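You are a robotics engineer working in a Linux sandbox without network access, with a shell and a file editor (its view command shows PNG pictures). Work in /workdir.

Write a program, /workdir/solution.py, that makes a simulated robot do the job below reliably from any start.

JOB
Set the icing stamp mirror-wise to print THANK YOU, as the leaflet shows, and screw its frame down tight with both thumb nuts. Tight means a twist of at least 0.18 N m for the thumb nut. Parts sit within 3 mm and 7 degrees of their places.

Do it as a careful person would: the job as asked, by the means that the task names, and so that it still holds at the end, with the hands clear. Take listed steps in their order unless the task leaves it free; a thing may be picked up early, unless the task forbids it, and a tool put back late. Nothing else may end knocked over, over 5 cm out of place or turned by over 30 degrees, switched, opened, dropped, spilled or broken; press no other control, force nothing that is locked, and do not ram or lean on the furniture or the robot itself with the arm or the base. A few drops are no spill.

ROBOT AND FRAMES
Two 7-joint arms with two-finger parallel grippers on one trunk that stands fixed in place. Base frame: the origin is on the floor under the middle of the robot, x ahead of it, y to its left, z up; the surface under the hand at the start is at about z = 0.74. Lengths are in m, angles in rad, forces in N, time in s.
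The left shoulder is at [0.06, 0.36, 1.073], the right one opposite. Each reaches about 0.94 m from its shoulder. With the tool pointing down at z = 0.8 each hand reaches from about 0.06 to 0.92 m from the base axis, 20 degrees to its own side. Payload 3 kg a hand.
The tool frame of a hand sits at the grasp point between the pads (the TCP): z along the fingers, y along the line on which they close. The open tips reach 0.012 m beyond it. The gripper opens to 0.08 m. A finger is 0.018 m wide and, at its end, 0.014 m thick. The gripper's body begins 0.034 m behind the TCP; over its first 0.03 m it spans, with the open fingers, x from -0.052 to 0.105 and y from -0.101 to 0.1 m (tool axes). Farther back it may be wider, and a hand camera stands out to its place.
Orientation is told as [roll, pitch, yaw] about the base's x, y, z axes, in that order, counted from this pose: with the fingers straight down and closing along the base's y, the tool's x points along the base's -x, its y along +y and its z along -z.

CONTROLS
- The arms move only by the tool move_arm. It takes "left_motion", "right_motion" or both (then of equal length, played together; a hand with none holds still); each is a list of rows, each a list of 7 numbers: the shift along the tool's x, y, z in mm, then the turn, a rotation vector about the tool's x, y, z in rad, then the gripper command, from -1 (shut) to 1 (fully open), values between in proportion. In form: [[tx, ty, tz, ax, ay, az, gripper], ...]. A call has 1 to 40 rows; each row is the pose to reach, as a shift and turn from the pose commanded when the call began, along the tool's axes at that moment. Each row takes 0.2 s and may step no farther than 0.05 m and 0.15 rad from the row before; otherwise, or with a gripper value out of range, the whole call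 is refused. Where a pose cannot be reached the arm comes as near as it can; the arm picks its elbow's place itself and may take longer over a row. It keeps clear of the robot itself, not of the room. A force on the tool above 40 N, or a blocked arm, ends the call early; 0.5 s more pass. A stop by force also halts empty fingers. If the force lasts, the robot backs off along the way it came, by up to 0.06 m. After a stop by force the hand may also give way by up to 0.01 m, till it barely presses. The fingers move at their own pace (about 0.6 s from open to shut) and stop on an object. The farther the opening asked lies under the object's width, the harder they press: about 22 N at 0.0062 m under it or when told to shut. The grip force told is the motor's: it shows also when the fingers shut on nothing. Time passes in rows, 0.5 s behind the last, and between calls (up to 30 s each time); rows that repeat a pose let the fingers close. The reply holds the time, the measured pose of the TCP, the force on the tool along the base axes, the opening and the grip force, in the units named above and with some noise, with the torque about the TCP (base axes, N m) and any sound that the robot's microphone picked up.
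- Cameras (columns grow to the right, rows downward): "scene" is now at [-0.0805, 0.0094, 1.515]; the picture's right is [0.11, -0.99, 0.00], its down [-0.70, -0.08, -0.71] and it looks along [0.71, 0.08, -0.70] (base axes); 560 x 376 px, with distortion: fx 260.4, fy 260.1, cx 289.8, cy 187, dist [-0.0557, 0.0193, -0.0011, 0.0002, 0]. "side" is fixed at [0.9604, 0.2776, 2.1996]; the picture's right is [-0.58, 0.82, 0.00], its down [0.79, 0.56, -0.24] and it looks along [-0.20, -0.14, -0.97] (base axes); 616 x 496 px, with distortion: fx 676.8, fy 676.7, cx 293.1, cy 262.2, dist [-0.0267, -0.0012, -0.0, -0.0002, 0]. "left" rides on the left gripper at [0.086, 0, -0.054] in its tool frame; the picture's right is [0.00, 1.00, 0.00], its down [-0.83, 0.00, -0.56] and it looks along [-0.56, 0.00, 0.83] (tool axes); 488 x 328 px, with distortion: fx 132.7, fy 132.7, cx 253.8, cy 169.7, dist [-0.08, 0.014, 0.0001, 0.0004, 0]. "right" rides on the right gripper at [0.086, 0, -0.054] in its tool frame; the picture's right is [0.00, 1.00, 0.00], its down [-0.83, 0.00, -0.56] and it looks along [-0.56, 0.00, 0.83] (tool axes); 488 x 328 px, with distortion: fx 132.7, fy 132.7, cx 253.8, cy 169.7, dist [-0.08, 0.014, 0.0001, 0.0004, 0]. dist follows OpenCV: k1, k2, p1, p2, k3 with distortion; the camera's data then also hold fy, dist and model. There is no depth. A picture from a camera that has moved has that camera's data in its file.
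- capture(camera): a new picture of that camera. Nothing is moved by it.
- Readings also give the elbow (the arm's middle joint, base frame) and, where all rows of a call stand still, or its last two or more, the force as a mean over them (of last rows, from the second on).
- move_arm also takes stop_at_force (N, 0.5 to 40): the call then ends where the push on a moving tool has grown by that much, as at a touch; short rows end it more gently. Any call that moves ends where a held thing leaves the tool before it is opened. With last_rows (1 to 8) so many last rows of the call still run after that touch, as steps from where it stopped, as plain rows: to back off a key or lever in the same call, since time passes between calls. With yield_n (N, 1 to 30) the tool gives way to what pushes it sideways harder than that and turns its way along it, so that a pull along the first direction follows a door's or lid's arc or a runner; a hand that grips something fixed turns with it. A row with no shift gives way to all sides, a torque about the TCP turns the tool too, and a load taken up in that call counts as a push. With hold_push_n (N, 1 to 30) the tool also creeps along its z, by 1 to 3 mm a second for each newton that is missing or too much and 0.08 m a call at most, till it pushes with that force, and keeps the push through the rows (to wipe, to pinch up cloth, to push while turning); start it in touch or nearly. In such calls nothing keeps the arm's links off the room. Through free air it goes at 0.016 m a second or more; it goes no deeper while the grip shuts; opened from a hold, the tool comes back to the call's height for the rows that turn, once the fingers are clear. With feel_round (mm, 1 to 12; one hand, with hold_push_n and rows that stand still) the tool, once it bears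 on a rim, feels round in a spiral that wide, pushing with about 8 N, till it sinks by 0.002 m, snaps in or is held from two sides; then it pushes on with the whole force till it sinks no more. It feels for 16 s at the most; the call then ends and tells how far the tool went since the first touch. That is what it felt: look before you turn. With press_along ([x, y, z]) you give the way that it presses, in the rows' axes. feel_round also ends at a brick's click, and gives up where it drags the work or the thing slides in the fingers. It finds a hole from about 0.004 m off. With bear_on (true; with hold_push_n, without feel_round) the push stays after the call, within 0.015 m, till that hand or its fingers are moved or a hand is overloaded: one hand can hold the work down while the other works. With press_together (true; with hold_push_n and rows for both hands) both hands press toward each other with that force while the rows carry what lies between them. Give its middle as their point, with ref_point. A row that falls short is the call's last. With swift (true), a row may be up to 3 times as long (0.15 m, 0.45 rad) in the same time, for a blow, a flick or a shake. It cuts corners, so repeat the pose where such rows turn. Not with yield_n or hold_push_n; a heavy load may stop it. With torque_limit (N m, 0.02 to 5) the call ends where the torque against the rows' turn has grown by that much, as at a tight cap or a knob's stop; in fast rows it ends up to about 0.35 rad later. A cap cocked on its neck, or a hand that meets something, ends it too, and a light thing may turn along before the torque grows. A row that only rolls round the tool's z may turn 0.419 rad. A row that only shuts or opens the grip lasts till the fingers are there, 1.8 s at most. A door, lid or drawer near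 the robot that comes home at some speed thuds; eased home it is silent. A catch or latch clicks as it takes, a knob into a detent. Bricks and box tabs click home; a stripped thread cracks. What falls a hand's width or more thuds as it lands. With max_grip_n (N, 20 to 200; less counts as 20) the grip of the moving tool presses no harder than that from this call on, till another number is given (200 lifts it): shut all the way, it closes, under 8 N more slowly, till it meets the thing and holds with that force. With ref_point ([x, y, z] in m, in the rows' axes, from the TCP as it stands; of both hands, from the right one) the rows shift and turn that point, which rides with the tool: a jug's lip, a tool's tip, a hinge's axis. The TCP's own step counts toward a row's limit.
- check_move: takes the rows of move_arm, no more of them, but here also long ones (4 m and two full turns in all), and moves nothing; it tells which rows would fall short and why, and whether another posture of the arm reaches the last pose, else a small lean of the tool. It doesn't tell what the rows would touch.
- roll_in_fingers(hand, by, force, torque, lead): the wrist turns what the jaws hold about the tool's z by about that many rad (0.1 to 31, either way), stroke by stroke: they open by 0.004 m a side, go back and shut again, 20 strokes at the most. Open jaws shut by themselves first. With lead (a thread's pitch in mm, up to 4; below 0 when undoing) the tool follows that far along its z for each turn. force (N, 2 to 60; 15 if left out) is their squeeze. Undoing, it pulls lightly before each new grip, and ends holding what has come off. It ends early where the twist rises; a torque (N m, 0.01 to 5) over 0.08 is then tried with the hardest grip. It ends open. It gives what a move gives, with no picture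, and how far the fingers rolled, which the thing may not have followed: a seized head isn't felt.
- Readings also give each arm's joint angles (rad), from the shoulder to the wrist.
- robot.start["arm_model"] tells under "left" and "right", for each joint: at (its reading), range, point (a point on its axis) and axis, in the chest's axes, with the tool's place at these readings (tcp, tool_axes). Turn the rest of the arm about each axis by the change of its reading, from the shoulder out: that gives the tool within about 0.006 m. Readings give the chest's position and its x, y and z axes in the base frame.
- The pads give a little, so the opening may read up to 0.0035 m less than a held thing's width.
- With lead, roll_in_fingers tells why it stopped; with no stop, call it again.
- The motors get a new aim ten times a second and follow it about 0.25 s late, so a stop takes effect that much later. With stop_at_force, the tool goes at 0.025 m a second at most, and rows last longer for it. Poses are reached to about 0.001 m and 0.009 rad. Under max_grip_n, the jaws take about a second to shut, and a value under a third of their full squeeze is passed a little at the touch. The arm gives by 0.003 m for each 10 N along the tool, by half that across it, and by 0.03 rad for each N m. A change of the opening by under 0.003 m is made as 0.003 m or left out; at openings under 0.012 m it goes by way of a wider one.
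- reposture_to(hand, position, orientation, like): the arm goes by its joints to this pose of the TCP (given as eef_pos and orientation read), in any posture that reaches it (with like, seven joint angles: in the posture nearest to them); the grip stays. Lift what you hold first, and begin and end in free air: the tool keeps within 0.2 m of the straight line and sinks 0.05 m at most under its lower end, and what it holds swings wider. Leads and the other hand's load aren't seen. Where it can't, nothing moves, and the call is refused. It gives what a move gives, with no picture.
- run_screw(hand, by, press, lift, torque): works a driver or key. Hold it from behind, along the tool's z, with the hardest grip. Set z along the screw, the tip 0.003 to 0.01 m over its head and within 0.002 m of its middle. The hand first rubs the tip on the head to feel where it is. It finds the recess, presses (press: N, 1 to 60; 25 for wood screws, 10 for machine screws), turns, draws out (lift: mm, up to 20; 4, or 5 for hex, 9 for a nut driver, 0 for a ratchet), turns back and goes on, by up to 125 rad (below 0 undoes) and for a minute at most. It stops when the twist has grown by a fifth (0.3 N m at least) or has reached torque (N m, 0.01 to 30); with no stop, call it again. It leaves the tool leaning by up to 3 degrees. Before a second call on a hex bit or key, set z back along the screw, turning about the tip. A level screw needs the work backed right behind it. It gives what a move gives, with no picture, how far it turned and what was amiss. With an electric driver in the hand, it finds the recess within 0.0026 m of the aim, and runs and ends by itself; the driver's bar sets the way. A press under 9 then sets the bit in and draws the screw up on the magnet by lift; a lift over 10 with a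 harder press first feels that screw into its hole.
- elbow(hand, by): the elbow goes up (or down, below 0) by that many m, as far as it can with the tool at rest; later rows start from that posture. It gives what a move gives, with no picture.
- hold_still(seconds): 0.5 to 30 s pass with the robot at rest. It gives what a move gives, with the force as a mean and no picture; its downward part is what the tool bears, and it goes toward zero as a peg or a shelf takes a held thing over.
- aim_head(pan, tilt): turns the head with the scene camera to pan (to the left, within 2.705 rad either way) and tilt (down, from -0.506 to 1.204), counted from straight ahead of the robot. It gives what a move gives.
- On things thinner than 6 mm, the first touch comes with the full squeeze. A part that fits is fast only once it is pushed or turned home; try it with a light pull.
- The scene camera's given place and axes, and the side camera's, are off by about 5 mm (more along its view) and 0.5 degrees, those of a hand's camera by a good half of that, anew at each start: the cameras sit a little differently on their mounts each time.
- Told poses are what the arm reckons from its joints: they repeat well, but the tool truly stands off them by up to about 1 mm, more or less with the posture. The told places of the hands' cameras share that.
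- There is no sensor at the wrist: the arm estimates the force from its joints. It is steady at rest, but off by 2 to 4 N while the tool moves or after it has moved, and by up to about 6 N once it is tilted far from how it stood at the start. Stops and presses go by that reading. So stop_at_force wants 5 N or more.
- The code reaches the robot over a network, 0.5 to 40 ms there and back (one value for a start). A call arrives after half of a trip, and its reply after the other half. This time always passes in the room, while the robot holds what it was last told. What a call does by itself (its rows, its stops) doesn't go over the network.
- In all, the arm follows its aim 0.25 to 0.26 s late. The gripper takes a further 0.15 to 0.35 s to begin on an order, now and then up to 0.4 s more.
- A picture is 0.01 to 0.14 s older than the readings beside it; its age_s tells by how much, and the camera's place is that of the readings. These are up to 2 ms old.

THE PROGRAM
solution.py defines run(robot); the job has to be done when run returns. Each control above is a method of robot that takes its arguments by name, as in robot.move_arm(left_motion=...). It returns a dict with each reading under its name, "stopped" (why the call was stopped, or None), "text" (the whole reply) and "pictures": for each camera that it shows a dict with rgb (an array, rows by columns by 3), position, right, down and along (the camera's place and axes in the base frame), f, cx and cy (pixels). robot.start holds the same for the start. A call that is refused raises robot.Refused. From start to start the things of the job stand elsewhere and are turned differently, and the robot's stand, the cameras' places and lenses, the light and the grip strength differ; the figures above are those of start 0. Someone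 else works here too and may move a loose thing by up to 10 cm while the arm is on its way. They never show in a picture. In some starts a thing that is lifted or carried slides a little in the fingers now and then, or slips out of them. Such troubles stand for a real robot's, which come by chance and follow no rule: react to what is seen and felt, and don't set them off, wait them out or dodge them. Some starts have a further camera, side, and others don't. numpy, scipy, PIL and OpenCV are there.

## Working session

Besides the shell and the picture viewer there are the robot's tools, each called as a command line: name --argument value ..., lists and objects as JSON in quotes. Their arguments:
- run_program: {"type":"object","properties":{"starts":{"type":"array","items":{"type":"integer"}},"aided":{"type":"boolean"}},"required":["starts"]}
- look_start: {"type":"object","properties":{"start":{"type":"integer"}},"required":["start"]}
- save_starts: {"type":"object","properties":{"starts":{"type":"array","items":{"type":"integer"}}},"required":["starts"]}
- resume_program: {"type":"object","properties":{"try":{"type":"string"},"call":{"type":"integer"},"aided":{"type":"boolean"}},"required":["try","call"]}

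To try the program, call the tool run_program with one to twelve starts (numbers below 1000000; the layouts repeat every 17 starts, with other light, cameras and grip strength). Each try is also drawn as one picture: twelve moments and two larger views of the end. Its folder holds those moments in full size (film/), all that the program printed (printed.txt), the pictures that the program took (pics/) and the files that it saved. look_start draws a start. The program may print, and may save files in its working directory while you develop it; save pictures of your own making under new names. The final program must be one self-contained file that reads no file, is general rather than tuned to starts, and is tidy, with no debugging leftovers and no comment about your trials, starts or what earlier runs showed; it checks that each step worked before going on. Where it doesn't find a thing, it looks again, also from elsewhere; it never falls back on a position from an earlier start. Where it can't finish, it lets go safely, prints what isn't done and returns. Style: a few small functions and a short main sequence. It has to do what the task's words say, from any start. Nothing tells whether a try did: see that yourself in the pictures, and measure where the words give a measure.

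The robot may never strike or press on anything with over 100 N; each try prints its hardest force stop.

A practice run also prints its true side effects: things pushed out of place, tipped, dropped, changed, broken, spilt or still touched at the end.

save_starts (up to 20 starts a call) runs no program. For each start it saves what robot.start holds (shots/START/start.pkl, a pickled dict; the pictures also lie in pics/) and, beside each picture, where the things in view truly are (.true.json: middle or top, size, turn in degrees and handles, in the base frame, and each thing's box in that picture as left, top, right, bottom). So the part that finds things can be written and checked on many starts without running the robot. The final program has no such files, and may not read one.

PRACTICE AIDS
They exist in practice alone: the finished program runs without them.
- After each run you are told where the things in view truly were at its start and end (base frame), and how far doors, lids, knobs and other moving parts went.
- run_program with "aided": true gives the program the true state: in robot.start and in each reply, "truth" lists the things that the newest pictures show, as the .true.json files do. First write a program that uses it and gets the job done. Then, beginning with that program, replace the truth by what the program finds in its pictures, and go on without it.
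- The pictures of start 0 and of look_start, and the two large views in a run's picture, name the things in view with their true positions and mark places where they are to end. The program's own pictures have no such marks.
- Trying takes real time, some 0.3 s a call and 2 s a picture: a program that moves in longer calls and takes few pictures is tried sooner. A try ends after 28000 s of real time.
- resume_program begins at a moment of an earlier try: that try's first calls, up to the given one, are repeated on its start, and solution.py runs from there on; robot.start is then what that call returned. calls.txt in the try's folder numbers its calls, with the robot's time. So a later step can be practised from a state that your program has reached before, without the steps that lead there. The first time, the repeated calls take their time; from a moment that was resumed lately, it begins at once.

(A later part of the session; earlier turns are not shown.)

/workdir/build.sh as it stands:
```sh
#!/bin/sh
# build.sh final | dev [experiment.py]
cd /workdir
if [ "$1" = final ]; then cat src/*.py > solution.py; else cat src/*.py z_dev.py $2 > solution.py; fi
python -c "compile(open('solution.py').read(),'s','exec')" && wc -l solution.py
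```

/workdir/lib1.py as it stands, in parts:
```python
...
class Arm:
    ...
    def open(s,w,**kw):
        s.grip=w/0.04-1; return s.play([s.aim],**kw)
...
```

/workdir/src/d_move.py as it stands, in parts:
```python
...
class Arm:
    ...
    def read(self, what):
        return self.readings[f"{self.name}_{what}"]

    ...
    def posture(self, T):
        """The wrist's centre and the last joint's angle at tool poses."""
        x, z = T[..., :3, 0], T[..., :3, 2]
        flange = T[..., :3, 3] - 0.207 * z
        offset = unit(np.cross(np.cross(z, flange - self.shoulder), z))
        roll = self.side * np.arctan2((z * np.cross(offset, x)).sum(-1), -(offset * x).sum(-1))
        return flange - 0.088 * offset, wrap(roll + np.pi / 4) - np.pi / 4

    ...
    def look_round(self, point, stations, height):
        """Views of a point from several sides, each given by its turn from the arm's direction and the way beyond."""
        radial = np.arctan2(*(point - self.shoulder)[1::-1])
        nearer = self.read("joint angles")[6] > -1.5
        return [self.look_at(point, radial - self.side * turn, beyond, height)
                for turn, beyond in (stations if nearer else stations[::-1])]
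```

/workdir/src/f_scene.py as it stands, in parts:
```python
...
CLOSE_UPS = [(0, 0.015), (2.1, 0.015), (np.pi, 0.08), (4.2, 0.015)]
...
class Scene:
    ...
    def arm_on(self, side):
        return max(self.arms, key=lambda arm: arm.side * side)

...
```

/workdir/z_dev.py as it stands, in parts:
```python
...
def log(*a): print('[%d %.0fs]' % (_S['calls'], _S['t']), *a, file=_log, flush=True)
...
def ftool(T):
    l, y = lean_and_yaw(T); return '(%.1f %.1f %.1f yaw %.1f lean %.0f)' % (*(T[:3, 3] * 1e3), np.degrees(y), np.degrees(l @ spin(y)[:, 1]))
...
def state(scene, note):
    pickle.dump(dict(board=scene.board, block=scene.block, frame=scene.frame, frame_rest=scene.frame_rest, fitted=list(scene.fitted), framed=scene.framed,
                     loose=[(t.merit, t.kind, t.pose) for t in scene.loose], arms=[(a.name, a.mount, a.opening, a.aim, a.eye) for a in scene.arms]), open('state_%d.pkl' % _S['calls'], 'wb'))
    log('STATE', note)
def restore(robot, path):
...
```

```bash
cd /workdir && cat src/f_scene.py src/g_job.py z_dev.py
```

```text
# ---------------------------------------------------------------- keeping track of the table

LOOSE_COUNT = 12
SURE, LIKELY, POSSIBLE = 0.75, 0.55, 0.4  # Merits of a fit.
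SURVEY = [(-0.18, 0.1, 0), (-0.18, 0.3, 0), (-0.04, 0.3, 0), (-0.04, 0.1, 0),
          (0.07, 0.1, np.pi), (0.07, 0.3, np.pi), (0.18, 0.3, np.pi), (0.18, 0.1, np.pi)]
CLOSE_UPS = [(0, 0.015), (2.1, 0.015), (np.pi, 0.08), (4.2, 0.015)]
ROUND_SLAB = [(-np.pi / 2, 0.04), (0, 0.03), (np.pi / 2, 0.04), (np.pi, 0.05)]
FRAME_SEAT = pose(2.9 * MM * UP)
PLATE = box((-108, 108), (-52, 52), (-2.5, 0))


class Scene:
    """The arms, and where everything was last seen."""

    def __init__(self, robot):
        self.arms = [Arm(robot, "left"), Arm(robot, "right")]
        self.board = self.block = self.frame = self.frame_rest = None
        self.loose, self.fitted, self.framed = [], [], False

    def use(self, arm):
        """Clears the table for one arm, which then comes first in the list."""
        self.arms.sort(key=lambda other: other is not arm)
        self.arms[1].park()
        return arm

    def arm_on(self, side):
        return max(self.arms, key=lambda arm: arm.side * side)

    def fitted_boxes(self):
        return [solid for kind, seat in self.fitted for solid in placed(self.block @ seat, SHAPES[kind].boxes)]

    def boxes(self, without=None):
        boxes = placed(self.block, BLOCK_BOXES) + placed(self.frame, [PLATE, *LIPS]) + self.fitted_boxes()
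        return boxes + [solid for thing in self.loose if thing is not without
                        for solid in placed(thing.pose, SHAPES[thing.kind].boxes)]

    def boxes_round(self, point, without=None):
        return [solid for solid in self.boxes(without)
                if np.linalg.norm(solid.pose[:3, 3] - point) < 0.05 + solid.half.max()]

    def relief(self, thing, without=None):
        """The table, with room kept for the leaflet that slopes up behind the board, and for the walls."""
        behind = max(0.2, carry(inverse(self.board), thing.pose[:3, 3])[1] + 0.024)
        leaflet = self.board @ pose([0, behind, TABLE - BOARD_TOP], rot([np.radians(52), 0, 0]))
        walls = [box((x - 50, x + 50), (-400, 400), (0, 400)) for x in (-600, 600)]
        return Relief(self.boxes(without) + placed(self.board, BOARD.boxes + walls) + placed(self.frame_rest, [PLATE])
                      + placed(self.block, [PLATE]) + placed(leaflet, [box((-600, 600), (10, 400), (-10, 0))]))

    def ground(self, point):
        """About the height on which something rests at a point."""
        for slab in (self.frame, self.block, self.frame_rest):
            if (abs(carry(inverse(slab), point)[:2]) < PLATE.half[:2]).all():
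                return slab[2, 3]
        return (TABLE + BOARD_TOP) / 2

    def locate_block(self, views):
        if self.framed:
            self.frame = locate(views, FRAME, self.frame, self.fitted_boxes())
            self.block = self.frame @ inverse(FRAME_SEAT)
        else:
            self.block = locate(views, BLOCK, self.block, self.fitted_boxes())

    def known(self, point, without=None):
        places = [thing.pose for thing in self.loose if thing is not without] + [self.block @ seat for _, seat in self.fitted]
        return any(np.linalg.norm((T[:3, 3] - point)[:2]) < 0.016 for T in places)


def locate(views, shape, T, others=(), slack=FLAT):
    """The pose of the board, the block or the frame, which has to be near the one given."""
    T = refine(views, shape, T, slack, others, radii=(8, 5, 3, 2, 1.5))
    if agreement(views, shape, T[None]).item() < 0.3:
        raise Trouble("a part of the stamp is not where it was seen")
    return T


def overview(scene, shift):
    """Finds the board, the block and the frame from high up."""
    views = [scene.use(arm).look_at([0.58 - shift, (0.15 - shift) * arm.side], 0, 0, 1.02) for arm in list(scene.arms)]
    scene.board = locate(views, BOARD, spot_slab(views, BLUE, (0.3, 0.165), BOARD_TOP))
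    if scene.framed:
        scene.frame = spot_slab(views, STEEL, PLATE.half[:2], BLOCK_TOP + FRAME_SEAT[2, 3])
    else:
        scene.block = spot_slab(views, TEAL, (0.108, 0.049), BLOCK_TOP)
        scene.frame = scene.frame_rest = locate(views, FRAME, spot_slab(views, STEEL, PLATE.half[:2], FRAME_TOP))
    scene.locate_block(views)


def calibrate(scene, arm):
    """Measures how the camera sits on a hand, from views of the block from all sides."""
    views = scene.use(arm).look_round(scene.block[:3, 3], ROUND_SLAB, CRUISE)
    arm.mount += mount_error(views, [locate([view], BLOCK, locate([view], BLOCK, scene.block, slack=FREE), slack=FREE) for view in views])
    scene.locate_block(views)


def settled(views, merit, kind, T, others):
    """A fit, made exact by knowing that a thing which is nearly level stands flat on the board or the table."""
    if kind == "nut" and T[2, 2] < 0:
        T = T @ pose(rotation=DOWN)
    if tilt(T) < 0.22:
        half = 5.5 * MM if kind == "nut" else 10 * MM
        foot = T[2, 3] - half
        level = min((TABLE, BOARD_TOP), key=lambda z: abs(z - foot)) if foot < BOARD_TOP + 6 * MM else foot
        T = refine(views, SHAPES[kind], pose([*T[:2, 3], level + half], spin(heading(T))), FLAT, others, radii=(2, 1.5))
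    return Thing(merit, kind, T)


def notice(scene, views):
    """Looks in the views for the tiles and nuts that are missing."""
    for spot in sorted(busy_spots(views), key=lambda spot: scene.ground(spot) > BOARD_TOP):
        if sum(thing.merit > LIKELY for thing in scene.loose) + len(scene.fitted) >= LOOSE_COUNT:
            break
        centre = np.r_[spot[:2], scene.ground(spot) + 11 * MM]
        close = best_views(views, centre, 4)
        if len(close) > 1 and not scene.known(centre):
            others = scene.boxes_round(centre)
            thing = settled(close, *recognise(close, centre, WIDE, others), others)
            if thing.merit > POSSIBLE and not scene.known(thing.pose[:3, 3]):
                scene.loose.append(thing)


def survey(scene, shift):
    """Looks over the whole table from near by, and takes stock of the tiles and nuts."""
    views = [scene.use(arm).look_at(scene.board[:2, 3] + [x + shift, (y + shift) * arm.side], yaw, 0.086, 0.875)
             for arm in list(scene.arms) for x, y, yaw in SURVEY]
    scene.board = locate(views, BOARD, scene.board)
    if not scene.framed:
        scene.frame = scene.frame_rest = locate(views, FRAME, scene.frame)
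    closes = [best_views(views, thing.pose[:3, 3], 4) for thing in scene.loose]
    scene.loose = [thing for thing, close in zip(scene.loose, closes)
                   if close and best_fit(close, [(0, thing.kind, thing.pose)], 1, ())[0] > LIKELY]
    notice(scene, views)


def examine(scene, arm, thing):
    """Looks at a thing from several sides. Gives what is there now, if anything."""
    centre = thing.pose[:3, 3]
    views = scene.use(arm).look_round(centre, CLOSE_UPS[:4 if thing.kind == "tile" else 3], max(0.825, centre[2] + 0.055))
    scene.loose.remove(thing)
    others = scene.boxes_round(centre)
    fit = recognise(views, centre, NEAR, others)
    if fit[0] < LIKELY:
        fit = max(fit, recognise(views, centre, WIDE, others), key=lambda fit: fit[0])
    thing = settled(views, *fit, others)
    if thing.merit > POSSIBLE and not scene.known(thing.pose[:3, 3]):
        scene.loose.append(thing)
        return thing
    notice(scene, views)
    return None


def find(scene, kind, goals):
    """A loose thing of a kind, just examined, or else a tipped tile that may turn out to be it."""
    def handiness(arm):
        reach = np.linalg.norm(thing.pose[:3, 3] - arm.shoulder)
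        return 200 * max(reach - 0.84, 0) + min(fitting_strain(arm, thing.fitting_holds, goals).min(), 2) + reach

    def promising(thing):
        return thing.kind == kind or (thing.kind == "tile" and kind != "nut")

    for shift in (0, 0.04, -0.04):
        tried = []
        while options := [thing for thing in scene.loose if thing not in tried and (promising(thing) or thing.merit < SURE or shift)]:
            thing = max(options, key=lambda thing: (thing.kind == kind, promising(thing), thing.merit))
            thing = examine(scene, min(scene.arms, key=handiness), thing)
            if thing and promising(thing):
                return thing
            tried.append(thing)
            if not thing and not any(other.kind == kind for other in scene.loose) or len(tried) > 2 * LOOSE_COUNT:
                break
        overview(scene, shift)
        survey(scene, shift)
    raise Trouble(f"the {kind} was not found")


# ---------------------------------------------------------------- the job

# The rows as the leaflet shows them, from the robot's left: the far one first.
TYPE = [(glyph, pose([PITCH * (k - 2) * MM, ROW * row * MM, 5.4 * MM]))
        for row, glyphs in ((1, "K N A H T"), (-1, "heart U O Y heart")) for k, glyph in enumerate(glyphs.split())]
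IN_HAND = np.array([3 * MM, 0.3 * MM, 3 * MM, 0.005, 0.2, 0.005])
NUDGES = np.array([(0, 0), (1, 0), (-1, 0), (0, 1), (0, -1)]) * 1.3 * MM


def seats_of(kind, seat):
    """A seat on the block, and its half turn if the thing looks the same that way round."""
    return [seat, seat @ pose(rotation=spin(np.pi))][:2 if kind in ("H", "N", "O") else 1]


def take(arm, grasp):
    """Grips a thing and gives its pose in the tool frame."""
    arm.opening = grasp.opening
    arm.travel(raised(grasp.tool))
    if not arm.go(grasp.tool, stop_at_force=12) and apart(arm.at, grasp.tool) > 4 * MM:
        raise Trouble("the fingers met something on their way down")
    arm.settle(grasp.tool, MM)
    arm.grip(0)
    if arm.read("width") < grasp.width / 2:
        raise Trouble("the fingers shut on nothing")
    return moved(grasp.held, carry(inverse(arm.at), grasp.tool[:3, 3]) * [1, 0, 1])


def holding(arm):
    return arm.opening == 0 and arm.read("width") > 1.5 * MM


def put_down(arm, thing, held, release):
    """Lets go of a thing on the board and notes how it will lie."""
    arm.travel(raised(release))
    arm.go(moved(release, 0.5 * MM * UP), stop_at_force=8)
    T, faces = arm.at @ held, thing.handling.faces
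    face = T[:3, :3] @ faces[np.argmax(faces @ T[2, :3])]
    thing.pose = pose([*T[:2, 3], BOARD_TOP + 0.009], rot(swing(face, UP)) @ T[:3, :3])
    arm.grip(arm.read("width") + 16 * MM)
    arm.rise()


def fit(scene, arm, thing, held, seats):
    """Lowers the thing in the hand into its seat on the block and lets go."""
    seat = min(seats, key=lambda seat: arm.strain(scene.block @ seat @ inverse(held)))
    arm.travel(raised(scene.block @ seat @ inverse(held)))
    view = arm.look()
    slip = inverse(arm.at @ held) @ refine([view], SHAPES[thing.kind], arm.at @ held, IN_HAND, radii=(5, 3, 2, 1.5))
    if np.linalg.norm(slip[:3, 3]) > 2.5 * MM or tilt(slip) > 0.1:
        held[:] = held @ slip
        raise Trouble(f"the {thing.kind} has slid in the fingers")
    view.blinds += placed(arm.at @ held, SHAPES[thing.kind].boxes)
    scene.locate_block([view])
    goal = scene.block @ seat @ inverse(held)
    for nudge in NUDGES:
        aim = goal @ pose([*nudge, 0])
        if not arm.go(moved(aim, 8 * MM * UP), stop_at_force=10):
            break
        arm.settle(moved(aim, 8 * MM * UP))
        arm.go(moved(aim, -0.5 * MM * UP), stop_at_force=12)
        if holding(arm) and arm.at[2, 3] < goal[2, 3] + 2 * MM:
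            thing.pose = scene.block @ seat
            arm.grip(arm.read("width") + 8 * MM)
            return arm.rise()
    raise Trouble(f"the {thing.kind} did not go into its place")


def seated(scene, thing, seats):
    return any(apart(thing.pose, scene.block @ seat) < 2 * MM and tilt(thing.pose) < 0.1 and (
        thing.kind == "nut" or abs(wrap(heading(thing.pose) - heading(scene.block @ seat))) < 0.1) for seat in seats)


def check_seat(scene, arm, thing, seats):
    """Looks at a thing that was just let go of in its seat."""
    view = arm.look()
    scene.locate_block([view])
    others = scene.boxes_round(thing.pose[:3, 3], thing)
    thing.pose = refine([view], SHAPES[thing.kind], thing.pose, FLAT, others)
    looks_right = yellowness([view], thing.pose) if thing.kind == "nut" else likeness([view], thing.kind, thing.pose)
    return looks_right > 0.5 and seated(scene, thing, seats)


def let_go(arm):
    """Frees a hand. What it holds is first lowered till it rests."""
    if holding(arm):
        arm.go(pose([*arm.aim[:2, 3], TABLE + 0.016], arm.aim[:3, :3]), stop_at_force=8)
    arm.grip(max(arm.opening, arm.read("width") + 10 * MM, 0.03))
    arm.rise()


def handle(scene, thing, kind, seats, fitters):
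    """Takes a thing to its seat if one grasp will do, else to a better place. Tells whether it is seated."""
    goals = [scene.block @ seat for seat in seats]
    grasps, relief = grasps_of(thing, scene.relief(thing)), scene.relief(thing, without=thing)
    plan = plan_fitting(thing, grasps, goals, [arm for arm in scene.arms if arm in fitters])
    if thing.kind != kind or plan.cost > 15:
        regrasp = plan_regrasp(thing, grasps, relief, goals, scene.arms, fitters)
        plan = regrasp if thing.kind != kind or regrasp.cost < plan.cost else plan
    if plan.cost > 200:
        raise Trouble(f"the {kind} lies where it cannot be gripped")
    arm = scene.use(plan.arm)
    held = take(arm, plan.grasp)
    try:
        if plan.release is not None:
            put_down(arm, thing, held, plan.release)
            return False
        fit(scene, arm, thing, held, seats)
    except Trouble:
        thing.pose = pose([*arm.at[:2, 3], scene.ground(arm.at[:3, 3]) + 0.011])
        if holding(arm):
            grasp = Grasps(*(np.array([column]) for column in plan.grasp._replace(held=held)))
            put_down(arm, thing, held, plan_regrasp(thing, grasp, relief, goals, [arm], fitters).release)
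        raise
    return check_seat(scene, arm, thing, seats)


def bring(scene, kind, seat, fitters):
    """Gets a tile or a nut into its seat on the block, with as many looks and regrasps as it takes."""
    seats, troubles = seats_of(kind, seat), []
    for _ in range(16):
        thing = find(scene, kind, [scene.block @ seat for seat in seats])
        try:
            if (thing.kind == kind and seated(scene, thing, seats)) or handle(scene, thing, kind, seats, fitters):
                scene.loose.remove(thing)
                scene.fitted.append((kind, seat))
                return
        except Trouble as trouble:
            troubles.append(trouble)
            let_go(scene.arms[0])
            if len(troubles) % 3 == 0:
                overview(scene, 0)
                survey(scene, 0.02)
    raise Trouble(str(troubles[-1]) if troubles else f"the {kind} could not be turned upright")


def draw_block_near(scene):
    """Slides the block toward the robot till every pocket is in reach of an upright hand."""
    def strain(block):
        holds = Thing(0, "tile", None).fitting_holds
        return max(min(fitting_strain(arm, holds, [block @ seat]).min() for arm in scene.arms) for _, seat in TYPE)

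    for _ in range(3):
        if strain(scene.block @ pose([0, 3 * MM, 0])) == 0:
            return
        gap = -carry(inverse(scene.block) @ scene.frame, CORNERS * PLATE.half)[:, 1].max() - 0.052
        ways = np.arange(0, max(min(gap - 0.006, 0.04), MM), MM)
        way = min(ways, key=lambda way: strain(scene.block @ pose([0, 8 * MM - way, 0])))
        if way < 2 * MM:
            return
        arm = scene.use(scene.arm_on(scene.block[1, 3]))
        hook = tool([0, -ROW * MM, 9.3 * MM], np.pi / 2)
        arm.opening = 0.0775
        arm.travel(raised(scene.block @ hook))
        scene.locate_block([arm.look()])
        if arm.go(scene.block @ hook, stop_at_force=8):
            arm.go(scene.block @ moved(hook, [0, -way - 4 * MM, 0]), stop_at_force=15)
            scene.block = pose([*(arm.at @ inverse(moved(hook, [0, -4 * MM, 0])))[:2, 3], BLOCK_TOP], scene.block[:3, :3])
            arm.go(scene.block @ hook)
        arm.rise()
        scene.locate_block([arm.look()])


def prepare(scene):
    overview(scene, 0)
    for arm in list(scene.arms):
        calibrate(scene, arm)
    draw_block_near(scene)
    survey(scene, 0)


def run(robot):
    scene = Scene(robot)
    prepare(scene)
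    for glyph, seat in TYPE:
        bring(scene, glyph, seat, list(scene.arms))
    for arm in scene.arms:
        arm.park()


# ================================================================ development only
import pickle, time, traceback, functools
np.set_printoptions(suppress=True, linewidth=220, precision=2)
_log = open('log.txt', 'w'); _S = {'truth': {}, 'views': [], 'tag': '', 'calls': 0, 't': 0}
def log(*a): print('[%d %.0fs]' % (_S['calls'], _S['t']), *a, file=_log, flush=True)
def fmt(T): return '(%.1f %.1f %.1f yaw %.1f tilt %.1f)' % (*(T[:3, 3] * 1e3), np.degrees(heading(T)), np.degrees(tilt(T)))
def ftool(T):
    l, y = lean_and_yaw(T); return '(%.1f %.1f %.1f yaw %.1f lean %.0f)' % (*(T[:3, 3] * 1e3), np.degrees(y), np.degrees(l @ spin(y)[:, 1]))
def true_near(p, word=''):
    L = [t for t in _S.get('last', []) if (word in t['name'] if word else 'tile' in t['name'] or 'nut' in t['name'])]
    if not L: return ''
    t = min(L, key=lambda t: np.linalg.norm(np.array(t['centre']) - p))
    return 'TRUE %s d=%s yaw %s tilt %s' % (t['name'], ((np.array(t['centre']) - p) * 1e3).round(1), t['yaw'], t['tilt'])
class Proxy:
    def __init__(s, robot): s._r = robot; s.start = robot.start; s.Refused = robot.Refused
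    def __getattr__(s, name):
        f = getattr(s._r, name)
        def g(**kw):
            r = f(**kw); _S['calls'] += 1; _S['t'] = r.get('t', _S['t'])
            if name == 'capture' and 'truth' in r: _S['last'] = r['truth']
            extra = [l for l in r.get('text', '').split('\n') if not l.startswith(('left', 'right', 'chest', 'head', 't:'))]
            if name != 'capture' and (r.get('stopped') or extra): log('   ', name, extra)
            return r
        return g
def hook(owner, name, before=None, after=None):
    get = (lambda: globals()[name]) if owner is None else (lambda: getattr(owner, name))
    try: f = get()
    except (KeyError, AttributeError): return
    @functools.wraps(f)
    def g(*a, **k):
        if before: before(*a, **k)
        try: r = f(*a, **k)
        except Trouble as e:
            if not getattr(e, 'told', 0): log('TROUBLE in', name, e); e.told = 1
            raise
        if after: after(r, *a, **k)
        return r
    globals().__setitem__(name, g) if owner is None else setattr(owner, name, g)
def tag(t): _S['tag'] = t
def keep_view(v, arm):
    _S['views'].append(dict(rgb=np.uint8(v.rgb), told=v.told, focus=v.focus, centre=v.centre, lens=v.lens, mount=arm.mount, blinds=[tuple(b) for b in v.blinds],
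                            tag=_S['tag'], hand=arm.name, at=arm.at, width=arm.read('width'), truth=_S.get('last'), call=_S['calls']))
def state(scene, note):
    pickle.dump(dict(board=scene.board, block=scene.block, frame=scene.frame, frame_rest=scene.frame_rest, fitted=list(scene.fitted), framed=scene.framed,
                     loose=[(t.merit, t.kind, t.pose) for t in scene.loose], arms=[(a.name, a.mount, a.opening, a.aim, a.eye) for a in scene.arms]), open('state_%d.pkl' % _S['calls'], 'wb'))
    log('STATE', note)
def restore(robot, path):
    d = pickle.loads(path); pics = robot.start.setdefault('pictures', {})
    for h in ('left', 'right'):
        pics.setdefault(h, {'position': np.zeros(3)})
    robot.start.setdefault('arm_model', {h: {'point': [None, [0.06, y, 0]]} for h, y in (('left', .36), ('right', -.36))})
    if 'left_eef_pos' not in robot.start: robot.start.update(robot.hold_still(seconds=0.5), pictures=pics)
    scene = Scene(robot)
    for k in ('board', 'block', 'frame', 'frame_rest', 'fitted', 'framed'): setattr(scene, k, d[k])
    scene.loose = [Thing(*t) for t in d['loose']]; A = {a.name: a for a in scene.arms}; scene.arms = [A[a[0]] for a in d['arms']]
    for a, (_, m, o, aim, eye) in zip(scene.arms, d['arms']): a.mount, a.opening, a.aim, a.eye = m, o, aim, eye
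    return scene
def show(t): return '%s %.2f %s' % (t.kind, t.merit, fmt(t.pose)) if t else 'nothing'
hook(Arm, 'look', after=keep_view)
hook(Arm, 'travel'); hook(Arm, 'rise')
hook(None, 'overview', lambda *a: tag('overview'), lambda r, s, *a: log('overview', fmt(s.board), fmt(s.block), fmt(s.frame)))
hook(None, 'calibrate', lambda *a: tag('calibrate'), lambda r, s, arm: log('mount', arm.name, arm.mount * 1e3, fmt(s.block), true_near(s.block[:3, 3], 'block')))
hook(None, 'draw_block_near', lambda *a: tag('draw'), lambda r, s: log('drawn', fmt(s.block), true_near(s.block[:3, 3], 'block')))
hook(None, 'survey', lambda *a: (tag('survey'), log('survey')))
hook(None, 'notice', after=lambda r, s, v: log('loose', ' '.join('%s:%.2f(%.0f,%.0f)' % (t.kind, t.merit, *t.pose[:2, 3] * 1e3) for t in s.loose)))
hook(None, 'examine', lambda s, arm, t: tag('examine ' + t.kind), lambda r, s, arm, t: log('examine', arm.name, t.kind, '->', show(r), true_near((r or t).pose[:3, 3])))
hook(None, 'plan_fitting', after=lambda r, *a: r.cost > 8 and log(' fitting cost %.1f' % r.cost))
hook(None, 'plan_regrasp', after=lambda r, *a: log(' regrasp cost %.1f' % r.cost, r.arm.name, ftool(r.release)))
hook(None, 'take', lambda arm, g: log(' take', arm.name, ftool(g.tool), 'open %.0f cost %.1f' % (g.opening * 1e3, g.cost)), lambda r, arm, g: log(' held', r[:3, 3] * 1e3, 'width', arm.read('width'), arm.read('gripper_force')))
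hook(None, 'fit', lambda s, arm, t, *a: tag('fit ' + t.kind))
hook(None, 'check_seat', lambda s, arm, t, *a: tag('check ' + t.kind), lambda r, s, arm, t, seats: log(' check', r, fmt(inverse(s.block) @ t.pose), true_near(t.pose[:3, 3])))
hook(None, 'bring', lambda s, k, *a: state(s, 'bring ' + k))
hook(None, 'find'); hook(None, 'handle'); hook(None, 'put_down')
hook(None, 'locate', after=lambda r, v, shape, T, *a, **k: _S['tag'].split()[0] not in ('calibrate',) and log('  locate', [n for n in ('BOARD', 'BLOCK', 'FRAME') if globals()[n] is shape][0], len(v), '%.2f' % agreement(v, shape, r[None]).item(), 'moved', (r[:3, 3] - T[:3, 3]) * 1e3, '%.2f' % np.degrees(heading(r) - heading(T))))
def _ref(r, v, shape, T, slack=None, *a, **k):
    if slack is IN_HAND: log('  in hand', (inverse(T) @ r)[:3, 3] * 1e3, np.degrees(rotvec((inverse(T) @ r)[:3, :3])), '%.2f' % agreement(v, shape, r[None]).item())
hook(None, 'refine', after=_ref)
def _go(r, arm, T, **k):
    if k and (not r or _S['tag'].split()[0] in ('fit', 'draw', 'frame', 'screw')): log('  go', r, ftool(T), 'err', (arm.at[:3, 3] - T[:3, 3]) * 1e3, 'F', arm.read('contact_force'))
hook(Arm, 'go', after=_go)
_run = run
def run(robot):
    t0 = time.time()
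    try: globals().get('experiment', _run)(Proxy(robot))
    except Exception: log(traceback.format_exc()); print(traceback.format_exc()[-600:])
    log('END real %.0f cpu %.0f pictures %d' % (time.time() - t0, time.process_time(), len(_S['views'])))
    for v in _S['views']: v['rgb'] = cv2.imencode('.png', v['rgb'])[1]
    pickle.dump(_S['views'], open('views.pkl', 'wb'))
```

```bash
cd /workdir; cat rv.py; ls; ls runs
```

```text
import glob,pickle,time,sys
for f in sorted(glob.glob('/workdir/src/[a-z]_*.py')): exec(compile(open(f).read(),f,'exec'))
from tools import save,grid,up
np.set_printoptions(suppress=True,linewidth=200,precision=2)
def load_views(run):
    out=[]
    for d in pickle.load(open(glob.glob(f'/workdir/runs/{run}*/views.pkl')[0],'rb')):
        v=View.__new__(View);v.__dict__.update(d);v.rgb=np.float32(cv2.imdecode(d['rgb'],1));v.blinds=[Box(*b) for b in d['blinds']];v.channels={};v.slopes={};out.append(v)
    return out
def draw(v,shape,T,p=None,r=36,k=4):
    im=up(v.rgb,k).clip(0,255).astype(np.uint8).copy()
    for e in shape.parts if shape else ():
        px,n,l,s=outline(v,e,T);l=l*~hidden(v.pose[:3,3],carry(T,e.points),v.blinds)
        for q,nn,ss in zip(px[l>0],n[l>0],s[l>0]):
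            a=(q+0.5+0.5j)*k-0.5-0.5j;b=a+nn*k*ss
            cv2.line(im,(int(a.real*16),int(a.imag*16)),(int(b.real*16),int(b.imag*16)),(0,255,0),1,cv2.LINE_AA,4)
            cv2.circle(im,(int(a.real*16),int(a.imag*16)),16,(255,0,0),-1,cv2.LINE_AA,4)
    if r is None: return im
    u=v.project(np.array(T[:3,3] if p is None else p));x,y=int(np.clip(u.real,0,488)),int(np.clip(u.imag,0,328))
    return np.pad(im,((r*k,r*k),(r*k,r*k),(0,0)))[y*k:(y+2*r)*k,x*k:(x+2*r)*k].copy()
build.sh
cal0.npy
data.py
dev.py
ex1.py
ex2.py
geo1.py
geo2.py
glyphs.pkl
lib0.py
lib1.py
mounts.pkl
p.out
pics
runs
rv.py
shots
show.py
solution.py
src
start0
t1.py
t2.out
t2.py
t3.py
t4.py
t5.py
t6.py
t7.out
t7.py
t8.py
t_mounts.py
tools.py
v
x1.py
z_dev.py
002_start0
003_start0
004_start0
005_start0
006_start0
007_start0
008_start0
009_start0
010_start0
011_start0
012_start9
013_start0
013_start1
013_start2
013_start3
013_start4
013_start5
014_start10
014_start11
014_start12
014_start13
014_start14
014_start15
014_start16
014_start26
014_start6
014_start7
014_start8
015_start12
016_start15
017_start15
```

View /workdir/start0/pics/000_scene.png

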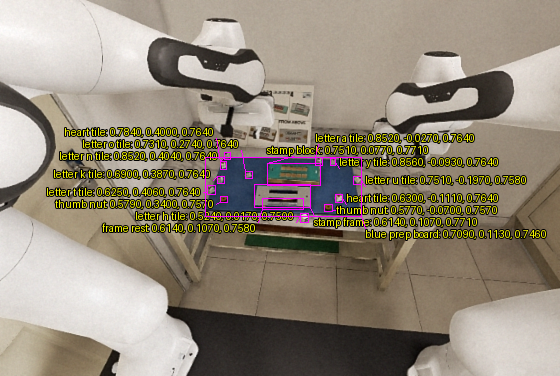

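```bash
cd /workdir && ls runs/016_start15 runs/016_start15/film | head -40; cat runs/016_start15/log.txt | cut -c1-220 | head -80; cat x1.py; cat tools.py
```

```text
runs/016_start15:
calls.txt
film
film.png
log.txt
pics
printed.txt
solution.py
state_68.pkl
views.pkl

runs/016_start15/film:
00_0s.png
01_12s.png
02_28s.png
03_42s.png
04_57s.png
05_72s.png
06_84s.png
07_96s.png
08_108s.png
09_153s.png
10_172s.png
11_188s.png
[6 9s]   locate BOARD 2 0.86 moved [ 1.   -0.37  0.  ] 0.74
[6 9s]   locate FRAME 2 0.96 moved [-1.35 -0.03  0.  ] -1.17
[6 9s]   locate BLOCK 2 0.72 moved [-0.29 -1.2   0.  ] -1.14
[6 9s] overview (693.0 3.6 752.0 yaw -89.3 tilt 0.0) (751.7 6.8 776.6 yaw -88.6 tilt 0.0) (598.6 4.0 767.0 yaw -88.7 tilt 0.0)
[14 23s] mount right [-0.78  0.26 -3.65 -5.08  0.64  0.82] (756.4 8.7 776.6 yaw -88.7 tilt 0.0) TRUE stamp block d=[ 0.6  0.3 -5.6] yaw -89.0 tilt 0
[24 45s] mount left [ 0.85  0.88  1.59 -5.91  1.46  0.41] (756.8 8.8 776.6 yaw -89.2 tilt 0.0) TRUE stamp block d=[ 0.2  0.2 -5.6] yaw -89.0 tilt 0
[27 53s]   locate BLOCK 1 0.80 moved [ 0.55 -0.14  0.  ] 0.00
[28 56s]   go True (735.3 8.4 785.9 yaw 0.8 lean 0) err [-0.34  0.73 -0.4 ] F [-0.8, 0.2, 2.7]
[29 57s]   go True (722.3 8.2 785.9 yaw 0.8 lean 0) err [-0.04  0.22 -0.5 ] F [0.2, -0.2, 0.5]
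[32 58s]   locate BLOCK 1 0.79 moved [ 1.05 -0.99  0.  ] -0.50
[32 58s] drawn (749.3 7.6 776.6 yaw -89.7 tilt 0.0) TRUE stamp block d=[-0.3  0.4 -5.6] yaw -89.0 tilt 0
[32 58s] survey
[68 108s]   locate BOARD 16 0.77 moved [3.16 3.32 0.  ] 0.40
[68 108s]   locate FRAME 16 0.88 moved [1.89 1.7  0.  ] -0.12
[68 108s] loose H:0.86(602,-270) K:0.93(699,161) N:0.56(529,214) O:0.78(626,212) Y:0.70(823,-278) nut:0.87(660,-160) A:0.88(578,-218) nut:0.88(684,304) heart:1.05(570,275) heart:1.02(859,-16) T:0.75(703,208)
[68 108s] STATE bring K
[76 156s] examine left K -> K 1.17 (698.9 160.2 762.0 yaw -111.7 tilt 0.0) TRUE letter k tile d=[ 0.1 -0.2  2. ] yaw -111.0 tilt 0
[76 156s]  take left (698.9 160.2 772.0 yaw -111.7 lean 0) open 39 cost 2.7
[80 167s]  held [-0.22  0.   10.  ] width 0.0192 37.9
[83 170s]   in hand [1.02 0.09 0.5 ] [  0.03 -10.18  -0.09] 0.34
[83 170s] TROUBLE in fit the K has slid in the fingers
[83 170s]  regrasp cost 15.2 left (756.0 257.9 772.0 yaw -67.5 lean 8)
[85 175s]   go True (756.0 257.9 772.5 yaw -67.5 lean 8) err [-0.35 -0.18  0.64] F [-1.0, -0.5, 2.8]
[93 188s]     move_arm ['the left forearm leant on something, up to 11 N', 'stops so far: 1', 'stopped in row 11 (left hand): the arm was blocked (forearm on something outside); the commanded pose is now the measured one
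[93 188s] TROUBLE in travel the left hand did not get to its place: stopped in row 11 (left hand): the arm was blocked (forearm on something outside); the commanded pose is now the measured one
[93 188s] Traceback (most recent call last):
  File "solution.py", line 1260, in run
    try: globals().get('experiment', _run)(Proxy(robot))
         ~~~~~~~~~~~~~~~~~~~~~~~~~~~~~~~~~^^^^^^^^^^^^^^
  File "solution.py", line 1172, in run
    bring(scene, glyph, seat, list(scene.arms))
    ~~~~~^^^^^^^^^^^^^^^^^^^^^^^^^^^^^^^^^^^^^^
  File "solution.py", line 1208, in g
    try: r = f(*a, **k)
             ~^^^^^^^^^
  File "solution.py", line 1118, in bring
    thing = find(scene, kind, [scene.block @ seat for seat in seats])
  File "solution.py", line 1208, in g
    try: r = f(*a, **k)
             ~^^^^^^^^^
  File "solution.py", line 987, in find
    thing = examine(scene, min(scene.arms, key=handiness), thing)
  File "solution.py", line 1208, in g
    try: r = f(*a, **k)
             ~^^^^^^^^^
  File "solution.py", line 960, in examine
    views = scene.use(arm).look_round(centre, CLOSE_UPS[:4 if thing.kind == "tile" else 3], max(0.825, centre[2] + 0.055))
  File "solution.py", line 660, in look_round
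    return [self.look_at(point, radial - self.side * turn, beyond, height)
            ~~~~~~~~~~~~^^^^^^^^^^^^^^^^^^^^^^^^^^^^^^^^^^^^^^^^^^^^^^^^^^
  File "solution.py", line 653, in look_at
    self.travel(poses[np.argmin(10 * self.strain(poses) + ease + 20 * abs(turn))])
    ~~~~~~~~~~~^^^^^^^^^^^^^^^^^^^^^^^^^^^^^^^^^^^^^^^^^^^^^^^^^^^^^^^^^^^^^^^^^^^
  File "solution.py", line 1208, in g
    try: r = f(*a, **k)
             ~^^^^^^^^^
  File "solution.py", line 625, in travel
    raise Trouble(f"the {self.name} hand did not get to its place: {self.readings['stopped']}")
<run_path>.Trouble: the left hand did not get to its place: stopped in row 11 (left hand): the arm was blocked (forearm on something outside); the commanded pose is now the measured one

[93 188s] END real 280 cpu 159 pictures 34
def experiment(robot):
    s=Scene(robot);R=s.use(s.arm_on(-1))
    def st(n): log(n,ftool(R.at),'elbow',R.read('elbow'),R.read('joint angles'),'model j7 %.2f'%R.posture(R.at)[1])
    def roll(a,step):
        n=int(np.ceil(abs(a)/step));P=R.aim@pose(rotation=spin(np.arange(1,n+1)*a/n))
        for k in range(0,n,int(3/step)): R.play(P[k:k+int(3/step)])
    R.travel(tool([0.7,-0.2,0.86]));st('start')
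    for a in (1.5,1.5,-1.5,-1.5,-1.5,1.5): roll(-a,0.4);st('roll .4')
    for a in (1.5,1.5,-1.5,-1.5,-1.5,1.5): roll(-a,0.12);st('roll .12')
    for k,y in enumerate((1.5,3.0,1.5,0,-1.5,0)): R.travel(tool([0.7+0.02*(k%2==0),-0.2,0.86],y));st('mixed')
    R.readings=robot.elbow(hand='right',by=0.3);st('elbow up')
    for y,l in ((0,0.8),(0,-0.55),(1.57,0.8),(1.57,-0.55),(3.1,0.6),(3.1,-0.55),(-1.4,0.8),(-1.4,-0.55),(0,0)):
        T=tool([0.68,-0.2,0.86],y,l*spin(y)[:,1])
        try: R.travel(T)
        except Trouble: pass
        st('lean');R.readings=robot.elbow(hand='right',by=0.3);st('   up')
    R.park();st('park');R.travel(tool([0.6,0.15,0.86]));st('across');R.park();st('park')
import pickle, json, numpy as np, cv2
from PIL import Image
def up(a,k): return cv2.resize(a,None,fx=k,fy=k,interpolation=cv2.INTER_CUBIC)
def save(a,n): Image.fromarray(np.clip(a,0,255).astype(np.uint8)).save(n)
def load(f):
    f=f.replace('.png','')
    d=json.load(open(f+'.json'))
    for k in ('position','right','down','along','dist'): d[k]=np.array(d[k],float)
    d['rgb']=np.array(Image.open(f+'.png').convert('RGB')); return d
def proj(c,P):
    q=(np.asarray(P,float)-c['position'])@np.array([c['right'],c['down'],c['along']]).T
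    z=np.maximum(q[...,2],1e-6); x=q[...,0]/z;y=q[...,1]/z
    k1,k2,p1,p2,k3=c['dist']; r2=x*x+y*y; g=1+k1*r2+k2*r2*r2+k3*r2**3
    return np.stack([c['f']*(x*g+2*p1*x*y+p2*(r2+2*x*x))+c['cx'], c['fy']*(y*g+p1*(r2+2*y*y)+2*p2*x*y)+c['cy']],-1)
def ortho(c,o,u,v,w,h,res):
    a=(np.arange(int(w/res))+.5)*res-w/2; b=(np.arange(int(h/res))+.5)*res-h/2
    P=np.array(o)+a[None,:,None]*np.array(u)+b[:,None,None]*np.array(v)
    m=proj(c,P).astype(np.float32)
    return cv2.remap(c['rgb'],m[...,0],m[...,1],cv2.INTER_CUBIC)
def top(c,o,w,h,res): return ortho(c,o,[0,-1,0],[-1,0,0],w,h,res)
import glob
def pics(run,cam=''): return [load(f) for f in sorted(glob.glob(f'runs/{run}/pics/*{cam}.png')) if '/000_' not in f]
def grid(ims,n):
    h=max(i.shape[0] for i in ims);w=max(i.shape[1] for i in ims)
    ims=[np.pad(i,((0,h-i.shape[0]),(0,w-i.shape[1]),(0,0))) for i in ims]
    ims=ims+[np.zeros_like(ims[0])]*(-len(ims)%n)
    return np.vstack([np.hstack(ims[i:i+n]) for i in range(0,len(ims),n)])
```

```bash
cd /workdir && python -c "
from PIL import Image
for f in ['10_172s','11_188s']:
    print(Image.open('runs/016_start15/film/%s.png'%f).size)
"; tail -25 runs/016_start15/calls.txt | cut -c1-200; cat runs/017_start15/log.txt | cut -c1-200
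```

```text
(640, 400)
(640, 400)
69 143.4 s move_arm
70 145.1 s move_arm
71 148.8 s move_arm
72 148.8 s capture
73 153.2 s move_arm
74 153.2 s capture
75 155.9 s move_arm
76 155.9 s capture
77 162.0 s move_arm
78 165.1 s move_arm
79 165.8 s move_arm
80 166.9 s move_arm
81 167.8 s move_arm
82 169.6 s move_arm
83 169.6 s capture
84 171.8 s move_arm
85 174.8 s move_arm
86 175.9 s move_arm
87 176.9 s move_arm
88 178.0 s move_arm
89 180.7 s move_arm
90 180.8 s capture
91 185.1 s move_arm
92 185.1 s capture
93 187.7 s move_arm
[2 5s] start (700.4 -200.2 860.4 yaw -0.0 lean 0) elbow [0.3021, -0.3101, 1.2872] [0.178, 0.602, 0.073, 1.775, -0.059, 0.768, 0.281] model j7 0.24
[3 6s] roll .4 (700.3 -199.6 860.2 yaw 86.5 lean -0) elbow [0.311, -0.3492, 1.282] [-0.068, 0.634, 0.347, 1.772, -0.288, 0.784, -1.087] model j7 -1.27
[4 8s] roll .4 (700.1 -200.0 860.7 yaw 172.2 lean 0) elbow [0.3191, -0.389, 1.269] [-0.291, 0.707, 0.607, 1.759, -0.525, 0.84, -2.443] model j7 -2.76
[5 10s] roll .4 (700.1 -199.4 860.7 yaw 85.8 lean 0) elbow [0.311, -0.347, 1.2821] [-0.058, 0.632, 0.337, 1.768, -0.283, 0.792, -1.077] model j7 -1.25
[6 11s] roll .4 (700.1 -199.7 860.2 yaw -0.5 lean 0) elbow [0.301, -0.3091, 1.2871] [0.187, 0.602, 0.063, 1.775, -0.044, 0.768, 0.279] model j7 0.25
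[7 12s] roll .4 (700.4 -199.9 860.9 yaw -86.2 lean 0) elbow [0.2911, -0.2699, 1.2851] [0.442, 0.613, -0.216, 1.773, 0.178, 0.775, 1.641] model j7 1.75
[8 14s] roll .4 (700.0 -199.8 860.1 yaw 0.5 lean 0) elbow [0.3009, -0.309, 1.287] [0.187, 0.6, 0.063, 1.778, -0.047, 0.764, 0.265] model j7 0.24
[9 17s] roll .12 (700.4 -199.6 859.9 yaw 86.0 lean -0) elbow [0.3099, -0.3469, 1.2819] [-0.054, 0.63, 0.332, 1.772, -0.276, 0.782, -1.086] model j7 -1.26
[10 20s] roll .12 (700.5 -200.2 860.6 yaw 172.1 lean 0) elbow [0.319, -0.387, 1.2699] [-0.284, 0.703, 0.597, 1.756, -0.51, 0.84, -2.452] model j7 -2.76
[11 23s] roll .12 (700.4 -200.1 860.4 yaw 85.8 lean -0) elbow [0.3101, -0.3457, 1.2819] [-0.052, 0.63, 0.328, 1.77, -0.265, 0.785, -1.091] model j7 -1.25
[12 26s] roll .12 (699.9 -200.6 860.0 yaw -0.0 lean 0) elbow [0.3012, -0.307, 1.2869] [0.199, 0.6, 0.051, 1.777, -0.04, 0.766, 0.269] model j7 0.24
[13 29s] roll .12 (699.8 -200.2 860.1 yaw -86.1 lean 0) elbow [0.291, -0.269, 1.2858] [0.45, 0.611, -0.225, 1.778, 0.188, 0.768, 1.63] model j7 1.75
[14 32s] roll .12 (700.1 -200.0 860.8 yaw 0.2 lean -0) elbow [0.3, -0.3071, 1.2879] [0.202, 0.599, 0.049, 1.778, -0.044, 0.763, 0.269] model j7 0.24
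[15 36s] mixed (720.2 -199.9 860.6 yaw 86.1 lean 0) elbow [0.321, -0.3441, 1.2692] [-0.038, 0.681, 0.319, 1.677, -0.272, 0.827, -1.105] model j7 -1.27
[16 39s] mixed (700.0 -200.2 860.7 yaw 171.7 lean 0) elbow [0.3201, -0.39, 1.2691] [-0.3, 0.71, 0.616, 1.758, -0.529, 0.843, -2.435] model j7 -2.75
[17 43s] mixed (720.4 -200.2 860.7 yaw 85.9 lean -0) elbow [0.3209, -0.3471, 1.2689] [-0.056, 0.684, 0.339, 1.677, -0.286, 0.827, -1.091] model j7 -1.26
[18 46s] mixed (699.6 -200.1 860.7 yaw 0.0 lean -0) elbow [0.3008, -0.3089, 1.2878] [0.185, 0.599, 0.066, 1.78, -0.052, 0.763, 0.278] model j7 0.24
[19 50s] mixed (719.8 -200.1 860.2 yaw -85.9 lean 0) elbow [0.302, -0.2698, 1.2733] [0.422, 0.663, -0.211, 1.688, 0.183, 0.808, 1.627] model j7 1.74
[20 53s] mixed (700.3 -200.1 860.3 yaw 0.2 lean 0) elbow [0.301, -0.309, 1.287] [0.187, 0.602, 0.065, 1.777, -0.047, 0.764, 0.269] model j7 0.24
[21 54s] elbow up (700.4 -200.2 860.2 yaw 0.1 lean 0) elbow [0.301, -0.309, 1.287] [0.187, 0.602, 0.063, 1.777, -0.047, 0.764, 0.271] model j7 0.24
[23 58s] lean (678.2 -200.5 860.3 yaw -0.2 lean 45) elbow [0.3809, -0.2992, 1.075] [0.136, 1.314, 0.202, 0.497, -0.007, 2.11, 0.271] model j7 0.27
[24 58s]    up (678.2 -200.5 860.3 yaw -0.2 lean 45) elbow [0.3809, -0.2992, 1.075] [0.136, 1.314, 0.202, 0.497, -0.007, 2.11, 0.271] model j7 0.27
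[25 62s] lean (680.4 -200.0 860.5 yaw 0.3 lean -31) elbow [0.267, -0.2632, 1.3059] [0.569, 0.532, -0.363, 2.189, -0.372, -0.084, 0.675] model j7 0.35
[26 62s]    up (680.4 -200.0 860.4 yaw 0.3 lean -31) elbow [0.267, -0.2619, 1.3061] [0.569, 0.532, -0.363, 2.187, -0.372, -0.084, 0.675] model j7 0.35
[27 66s] lean (679.9 -200.1 860.5 yaw 90.1 lean 46) elbow [0.301, -0.2199, 1.2439] [0.578, 0.766, -0.171, 1.552, -0.625, 1.281, -0.819] model j7 -1.17
[28 67s]    up (679.9 -200.1 860.4 yaw 90.1 lean 46) elbow [0.3002, -0.2199, 1.244] [0.578, 0.766, -0.171, 1.552, -0.625, 1.281, -0.817] model j7 -1.17
[29 70s] lean (680.1 -200.4 860.6 yaw 89.8 lean -31) elbow [0.302, -0.394, 1.2889] [-0.304, 0.616, 0.501, 1.922, 0.442, 0.646, -1.813] model j7 -1.53
[30 72s]    up (680.5 -199.6 860.9 yaw 90.0 lean -32) elbow [0.2991, -0.3589, 1.2961] [-0.089, 0.572, 0.271, 1.901, 0.637, 0.71, -1.93] model j7 -1.53
[31 75s] lean (680.1 -200.0 861.0 yaw 177.8 lean 34) elbow [0.259, -0.2343, 1.2989] [0.73, 0.572, -0.487, 2.218, -0.143, -0.157, -2.571] model j7 -2.70
[32 77s]    up (680.2 -200.0 860.5 yaw 177.7 lean 35) elbow [0.277, -0.2791, 1.303] [0.487, 0.546, -0.37, 2.047, -1.312, -0.042, -1.552] model j7 -2.69
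[33 80s] lean (679.9 -199.8 861.0 yaw 177.6 lean -31) elbow [0.361, -0.353, 1.1989] [-0.105, 0.944, 0.478, 1.227, -0.206, 1.569, -2.747] model j7 -2.86
[34 81s]    up (680.1 -199.6 860.8 yaw 177.6 lean -31) elbow [0.3589, -0.3418, 1.2031] [-0.04, 0.922, 0.379, 1.229, -0.133, 1.56, -2.786] model j7 -2.86
[36 90s] lean (680.1 -200.1 860.1 yaw -79.9 lean 46) elbow [0.3149, -0.3322, 1.275] [0.131, 0.651, -0.07, 1.754, 0.977, 1.11, 0.838] model j7 1.39
[37 91s]    up (680.2 -200.0 860.1 yaw -79.9 lean 46) elbow [0.3149, -0.3322, 1.275] [0.131, 0.651, -0.07, 1.754, 0.977, 1.11, 0.838] model j7 1.39
[38 94s] lean (680.6 -199.6 860.6 yaw -80.4 lean -31) elbow [0.2509, -0.169, 1.2561] [0.983, 0.77, -0.703, 1.773, -0.082, 0.873, 1.862] model j7 1.81
[39 95s]    up (680.4 -200.4 860.4 yaw -80.4 lean -31) elbow [0.2691, -0.208, 1.273] [0.771, 0.677, -0.459, 1.766, -0.325, 0.902, 2.011] model j7 1.81
[40 99s] lean (680.3 -199.8 860.9 yaw 0.1 lean -0) elbow [0.29, -0.31, 1.3] [0.192, 0.55, 0.065, 1.868, -0.059, 0.723, 0.29] model j7 0.25
[41 100s]    up (680.3 -199.8 860.8 yaw 0.1 lean -0) elbow [0.29, -0.31, 1.3] [0.192, 0.55, 0.065, 1.866, -0.059, 0.723, 0.291] model j7 0.25
[42 103s] park (420.1 -400.7 1080.0 yaw 0.1 lean -0) elbow [-0.048, -0.3649, 1.3811] [-0.019, -0.592, -0.084, 2.616, -0.054, 1.115, -0.066] model j7 -0.11
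[43 107s] across (600.1 149.9 860.5 yaw -0.0 lean -0) elbow [0.296, -0.1842, 1.2148] [0.567, 0.871, 0.264, 1.323, -0.244, 0.977, 0.876] model j7 0.76
[44 112s] park (419.7 -399.9 1080.1 yaw -0.0 lean -0) elbow [-0.0489, -0.3639, 1.381] [-0.023, -0.593, -0.08, 2.616, -0.049, 1.115, -0.07] model j7 -0.11
[44 112s] END real 60 cpu 1 pictures 0
```

View /workdir/runs/016_start15/film/11_188s.png

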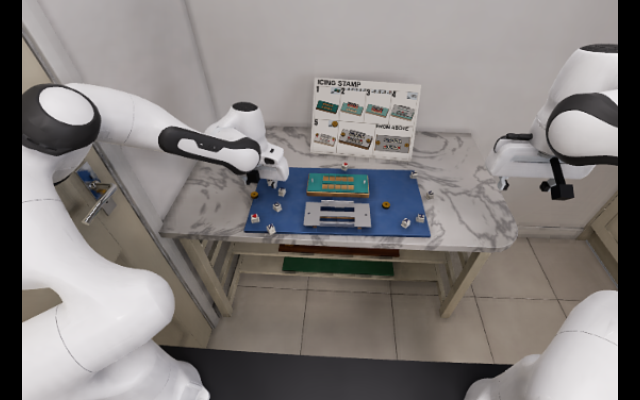

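```bash
cd /workdir && cat > mkres.py <<'E'
# usage: mkres.py state.pkl body.py -> x_res.py (STATE bytes + body)
import sys,pickle
open('x_res.py','w').write('STATE = %r\n'%open(sys.argv[1],'rb').read()+open(sys.argv[2]).read())
E
cat > x2.py <<'E'
def experiment(robot):
    s=restore(robot,STATE);L=s.arm_on(1);L.aim=L.at;L.opening=0.08
    def st(n): log(n,ftool(L.at),'elbow',L.read('elbow'),L.read('joint angles'),'model j7 %.2f'%L.posture(L.at)[1])
    st('start')
    old=L.play
    def play(P,**o):
        for k in range(0,len(P),4):
            r=old(P[k:k+4],**o);st('  ')
            if not r: return r
        return True
    L.play=play
    L.look_round(np.array([0.756,0.258,0.762]),CLOSE_UPS[:3],0.825)
E
python mkres.py runs/016_start15/state_68.pkl x2.py && ./build.sh dev x_res.py
```

```text
1277 solution.py
```

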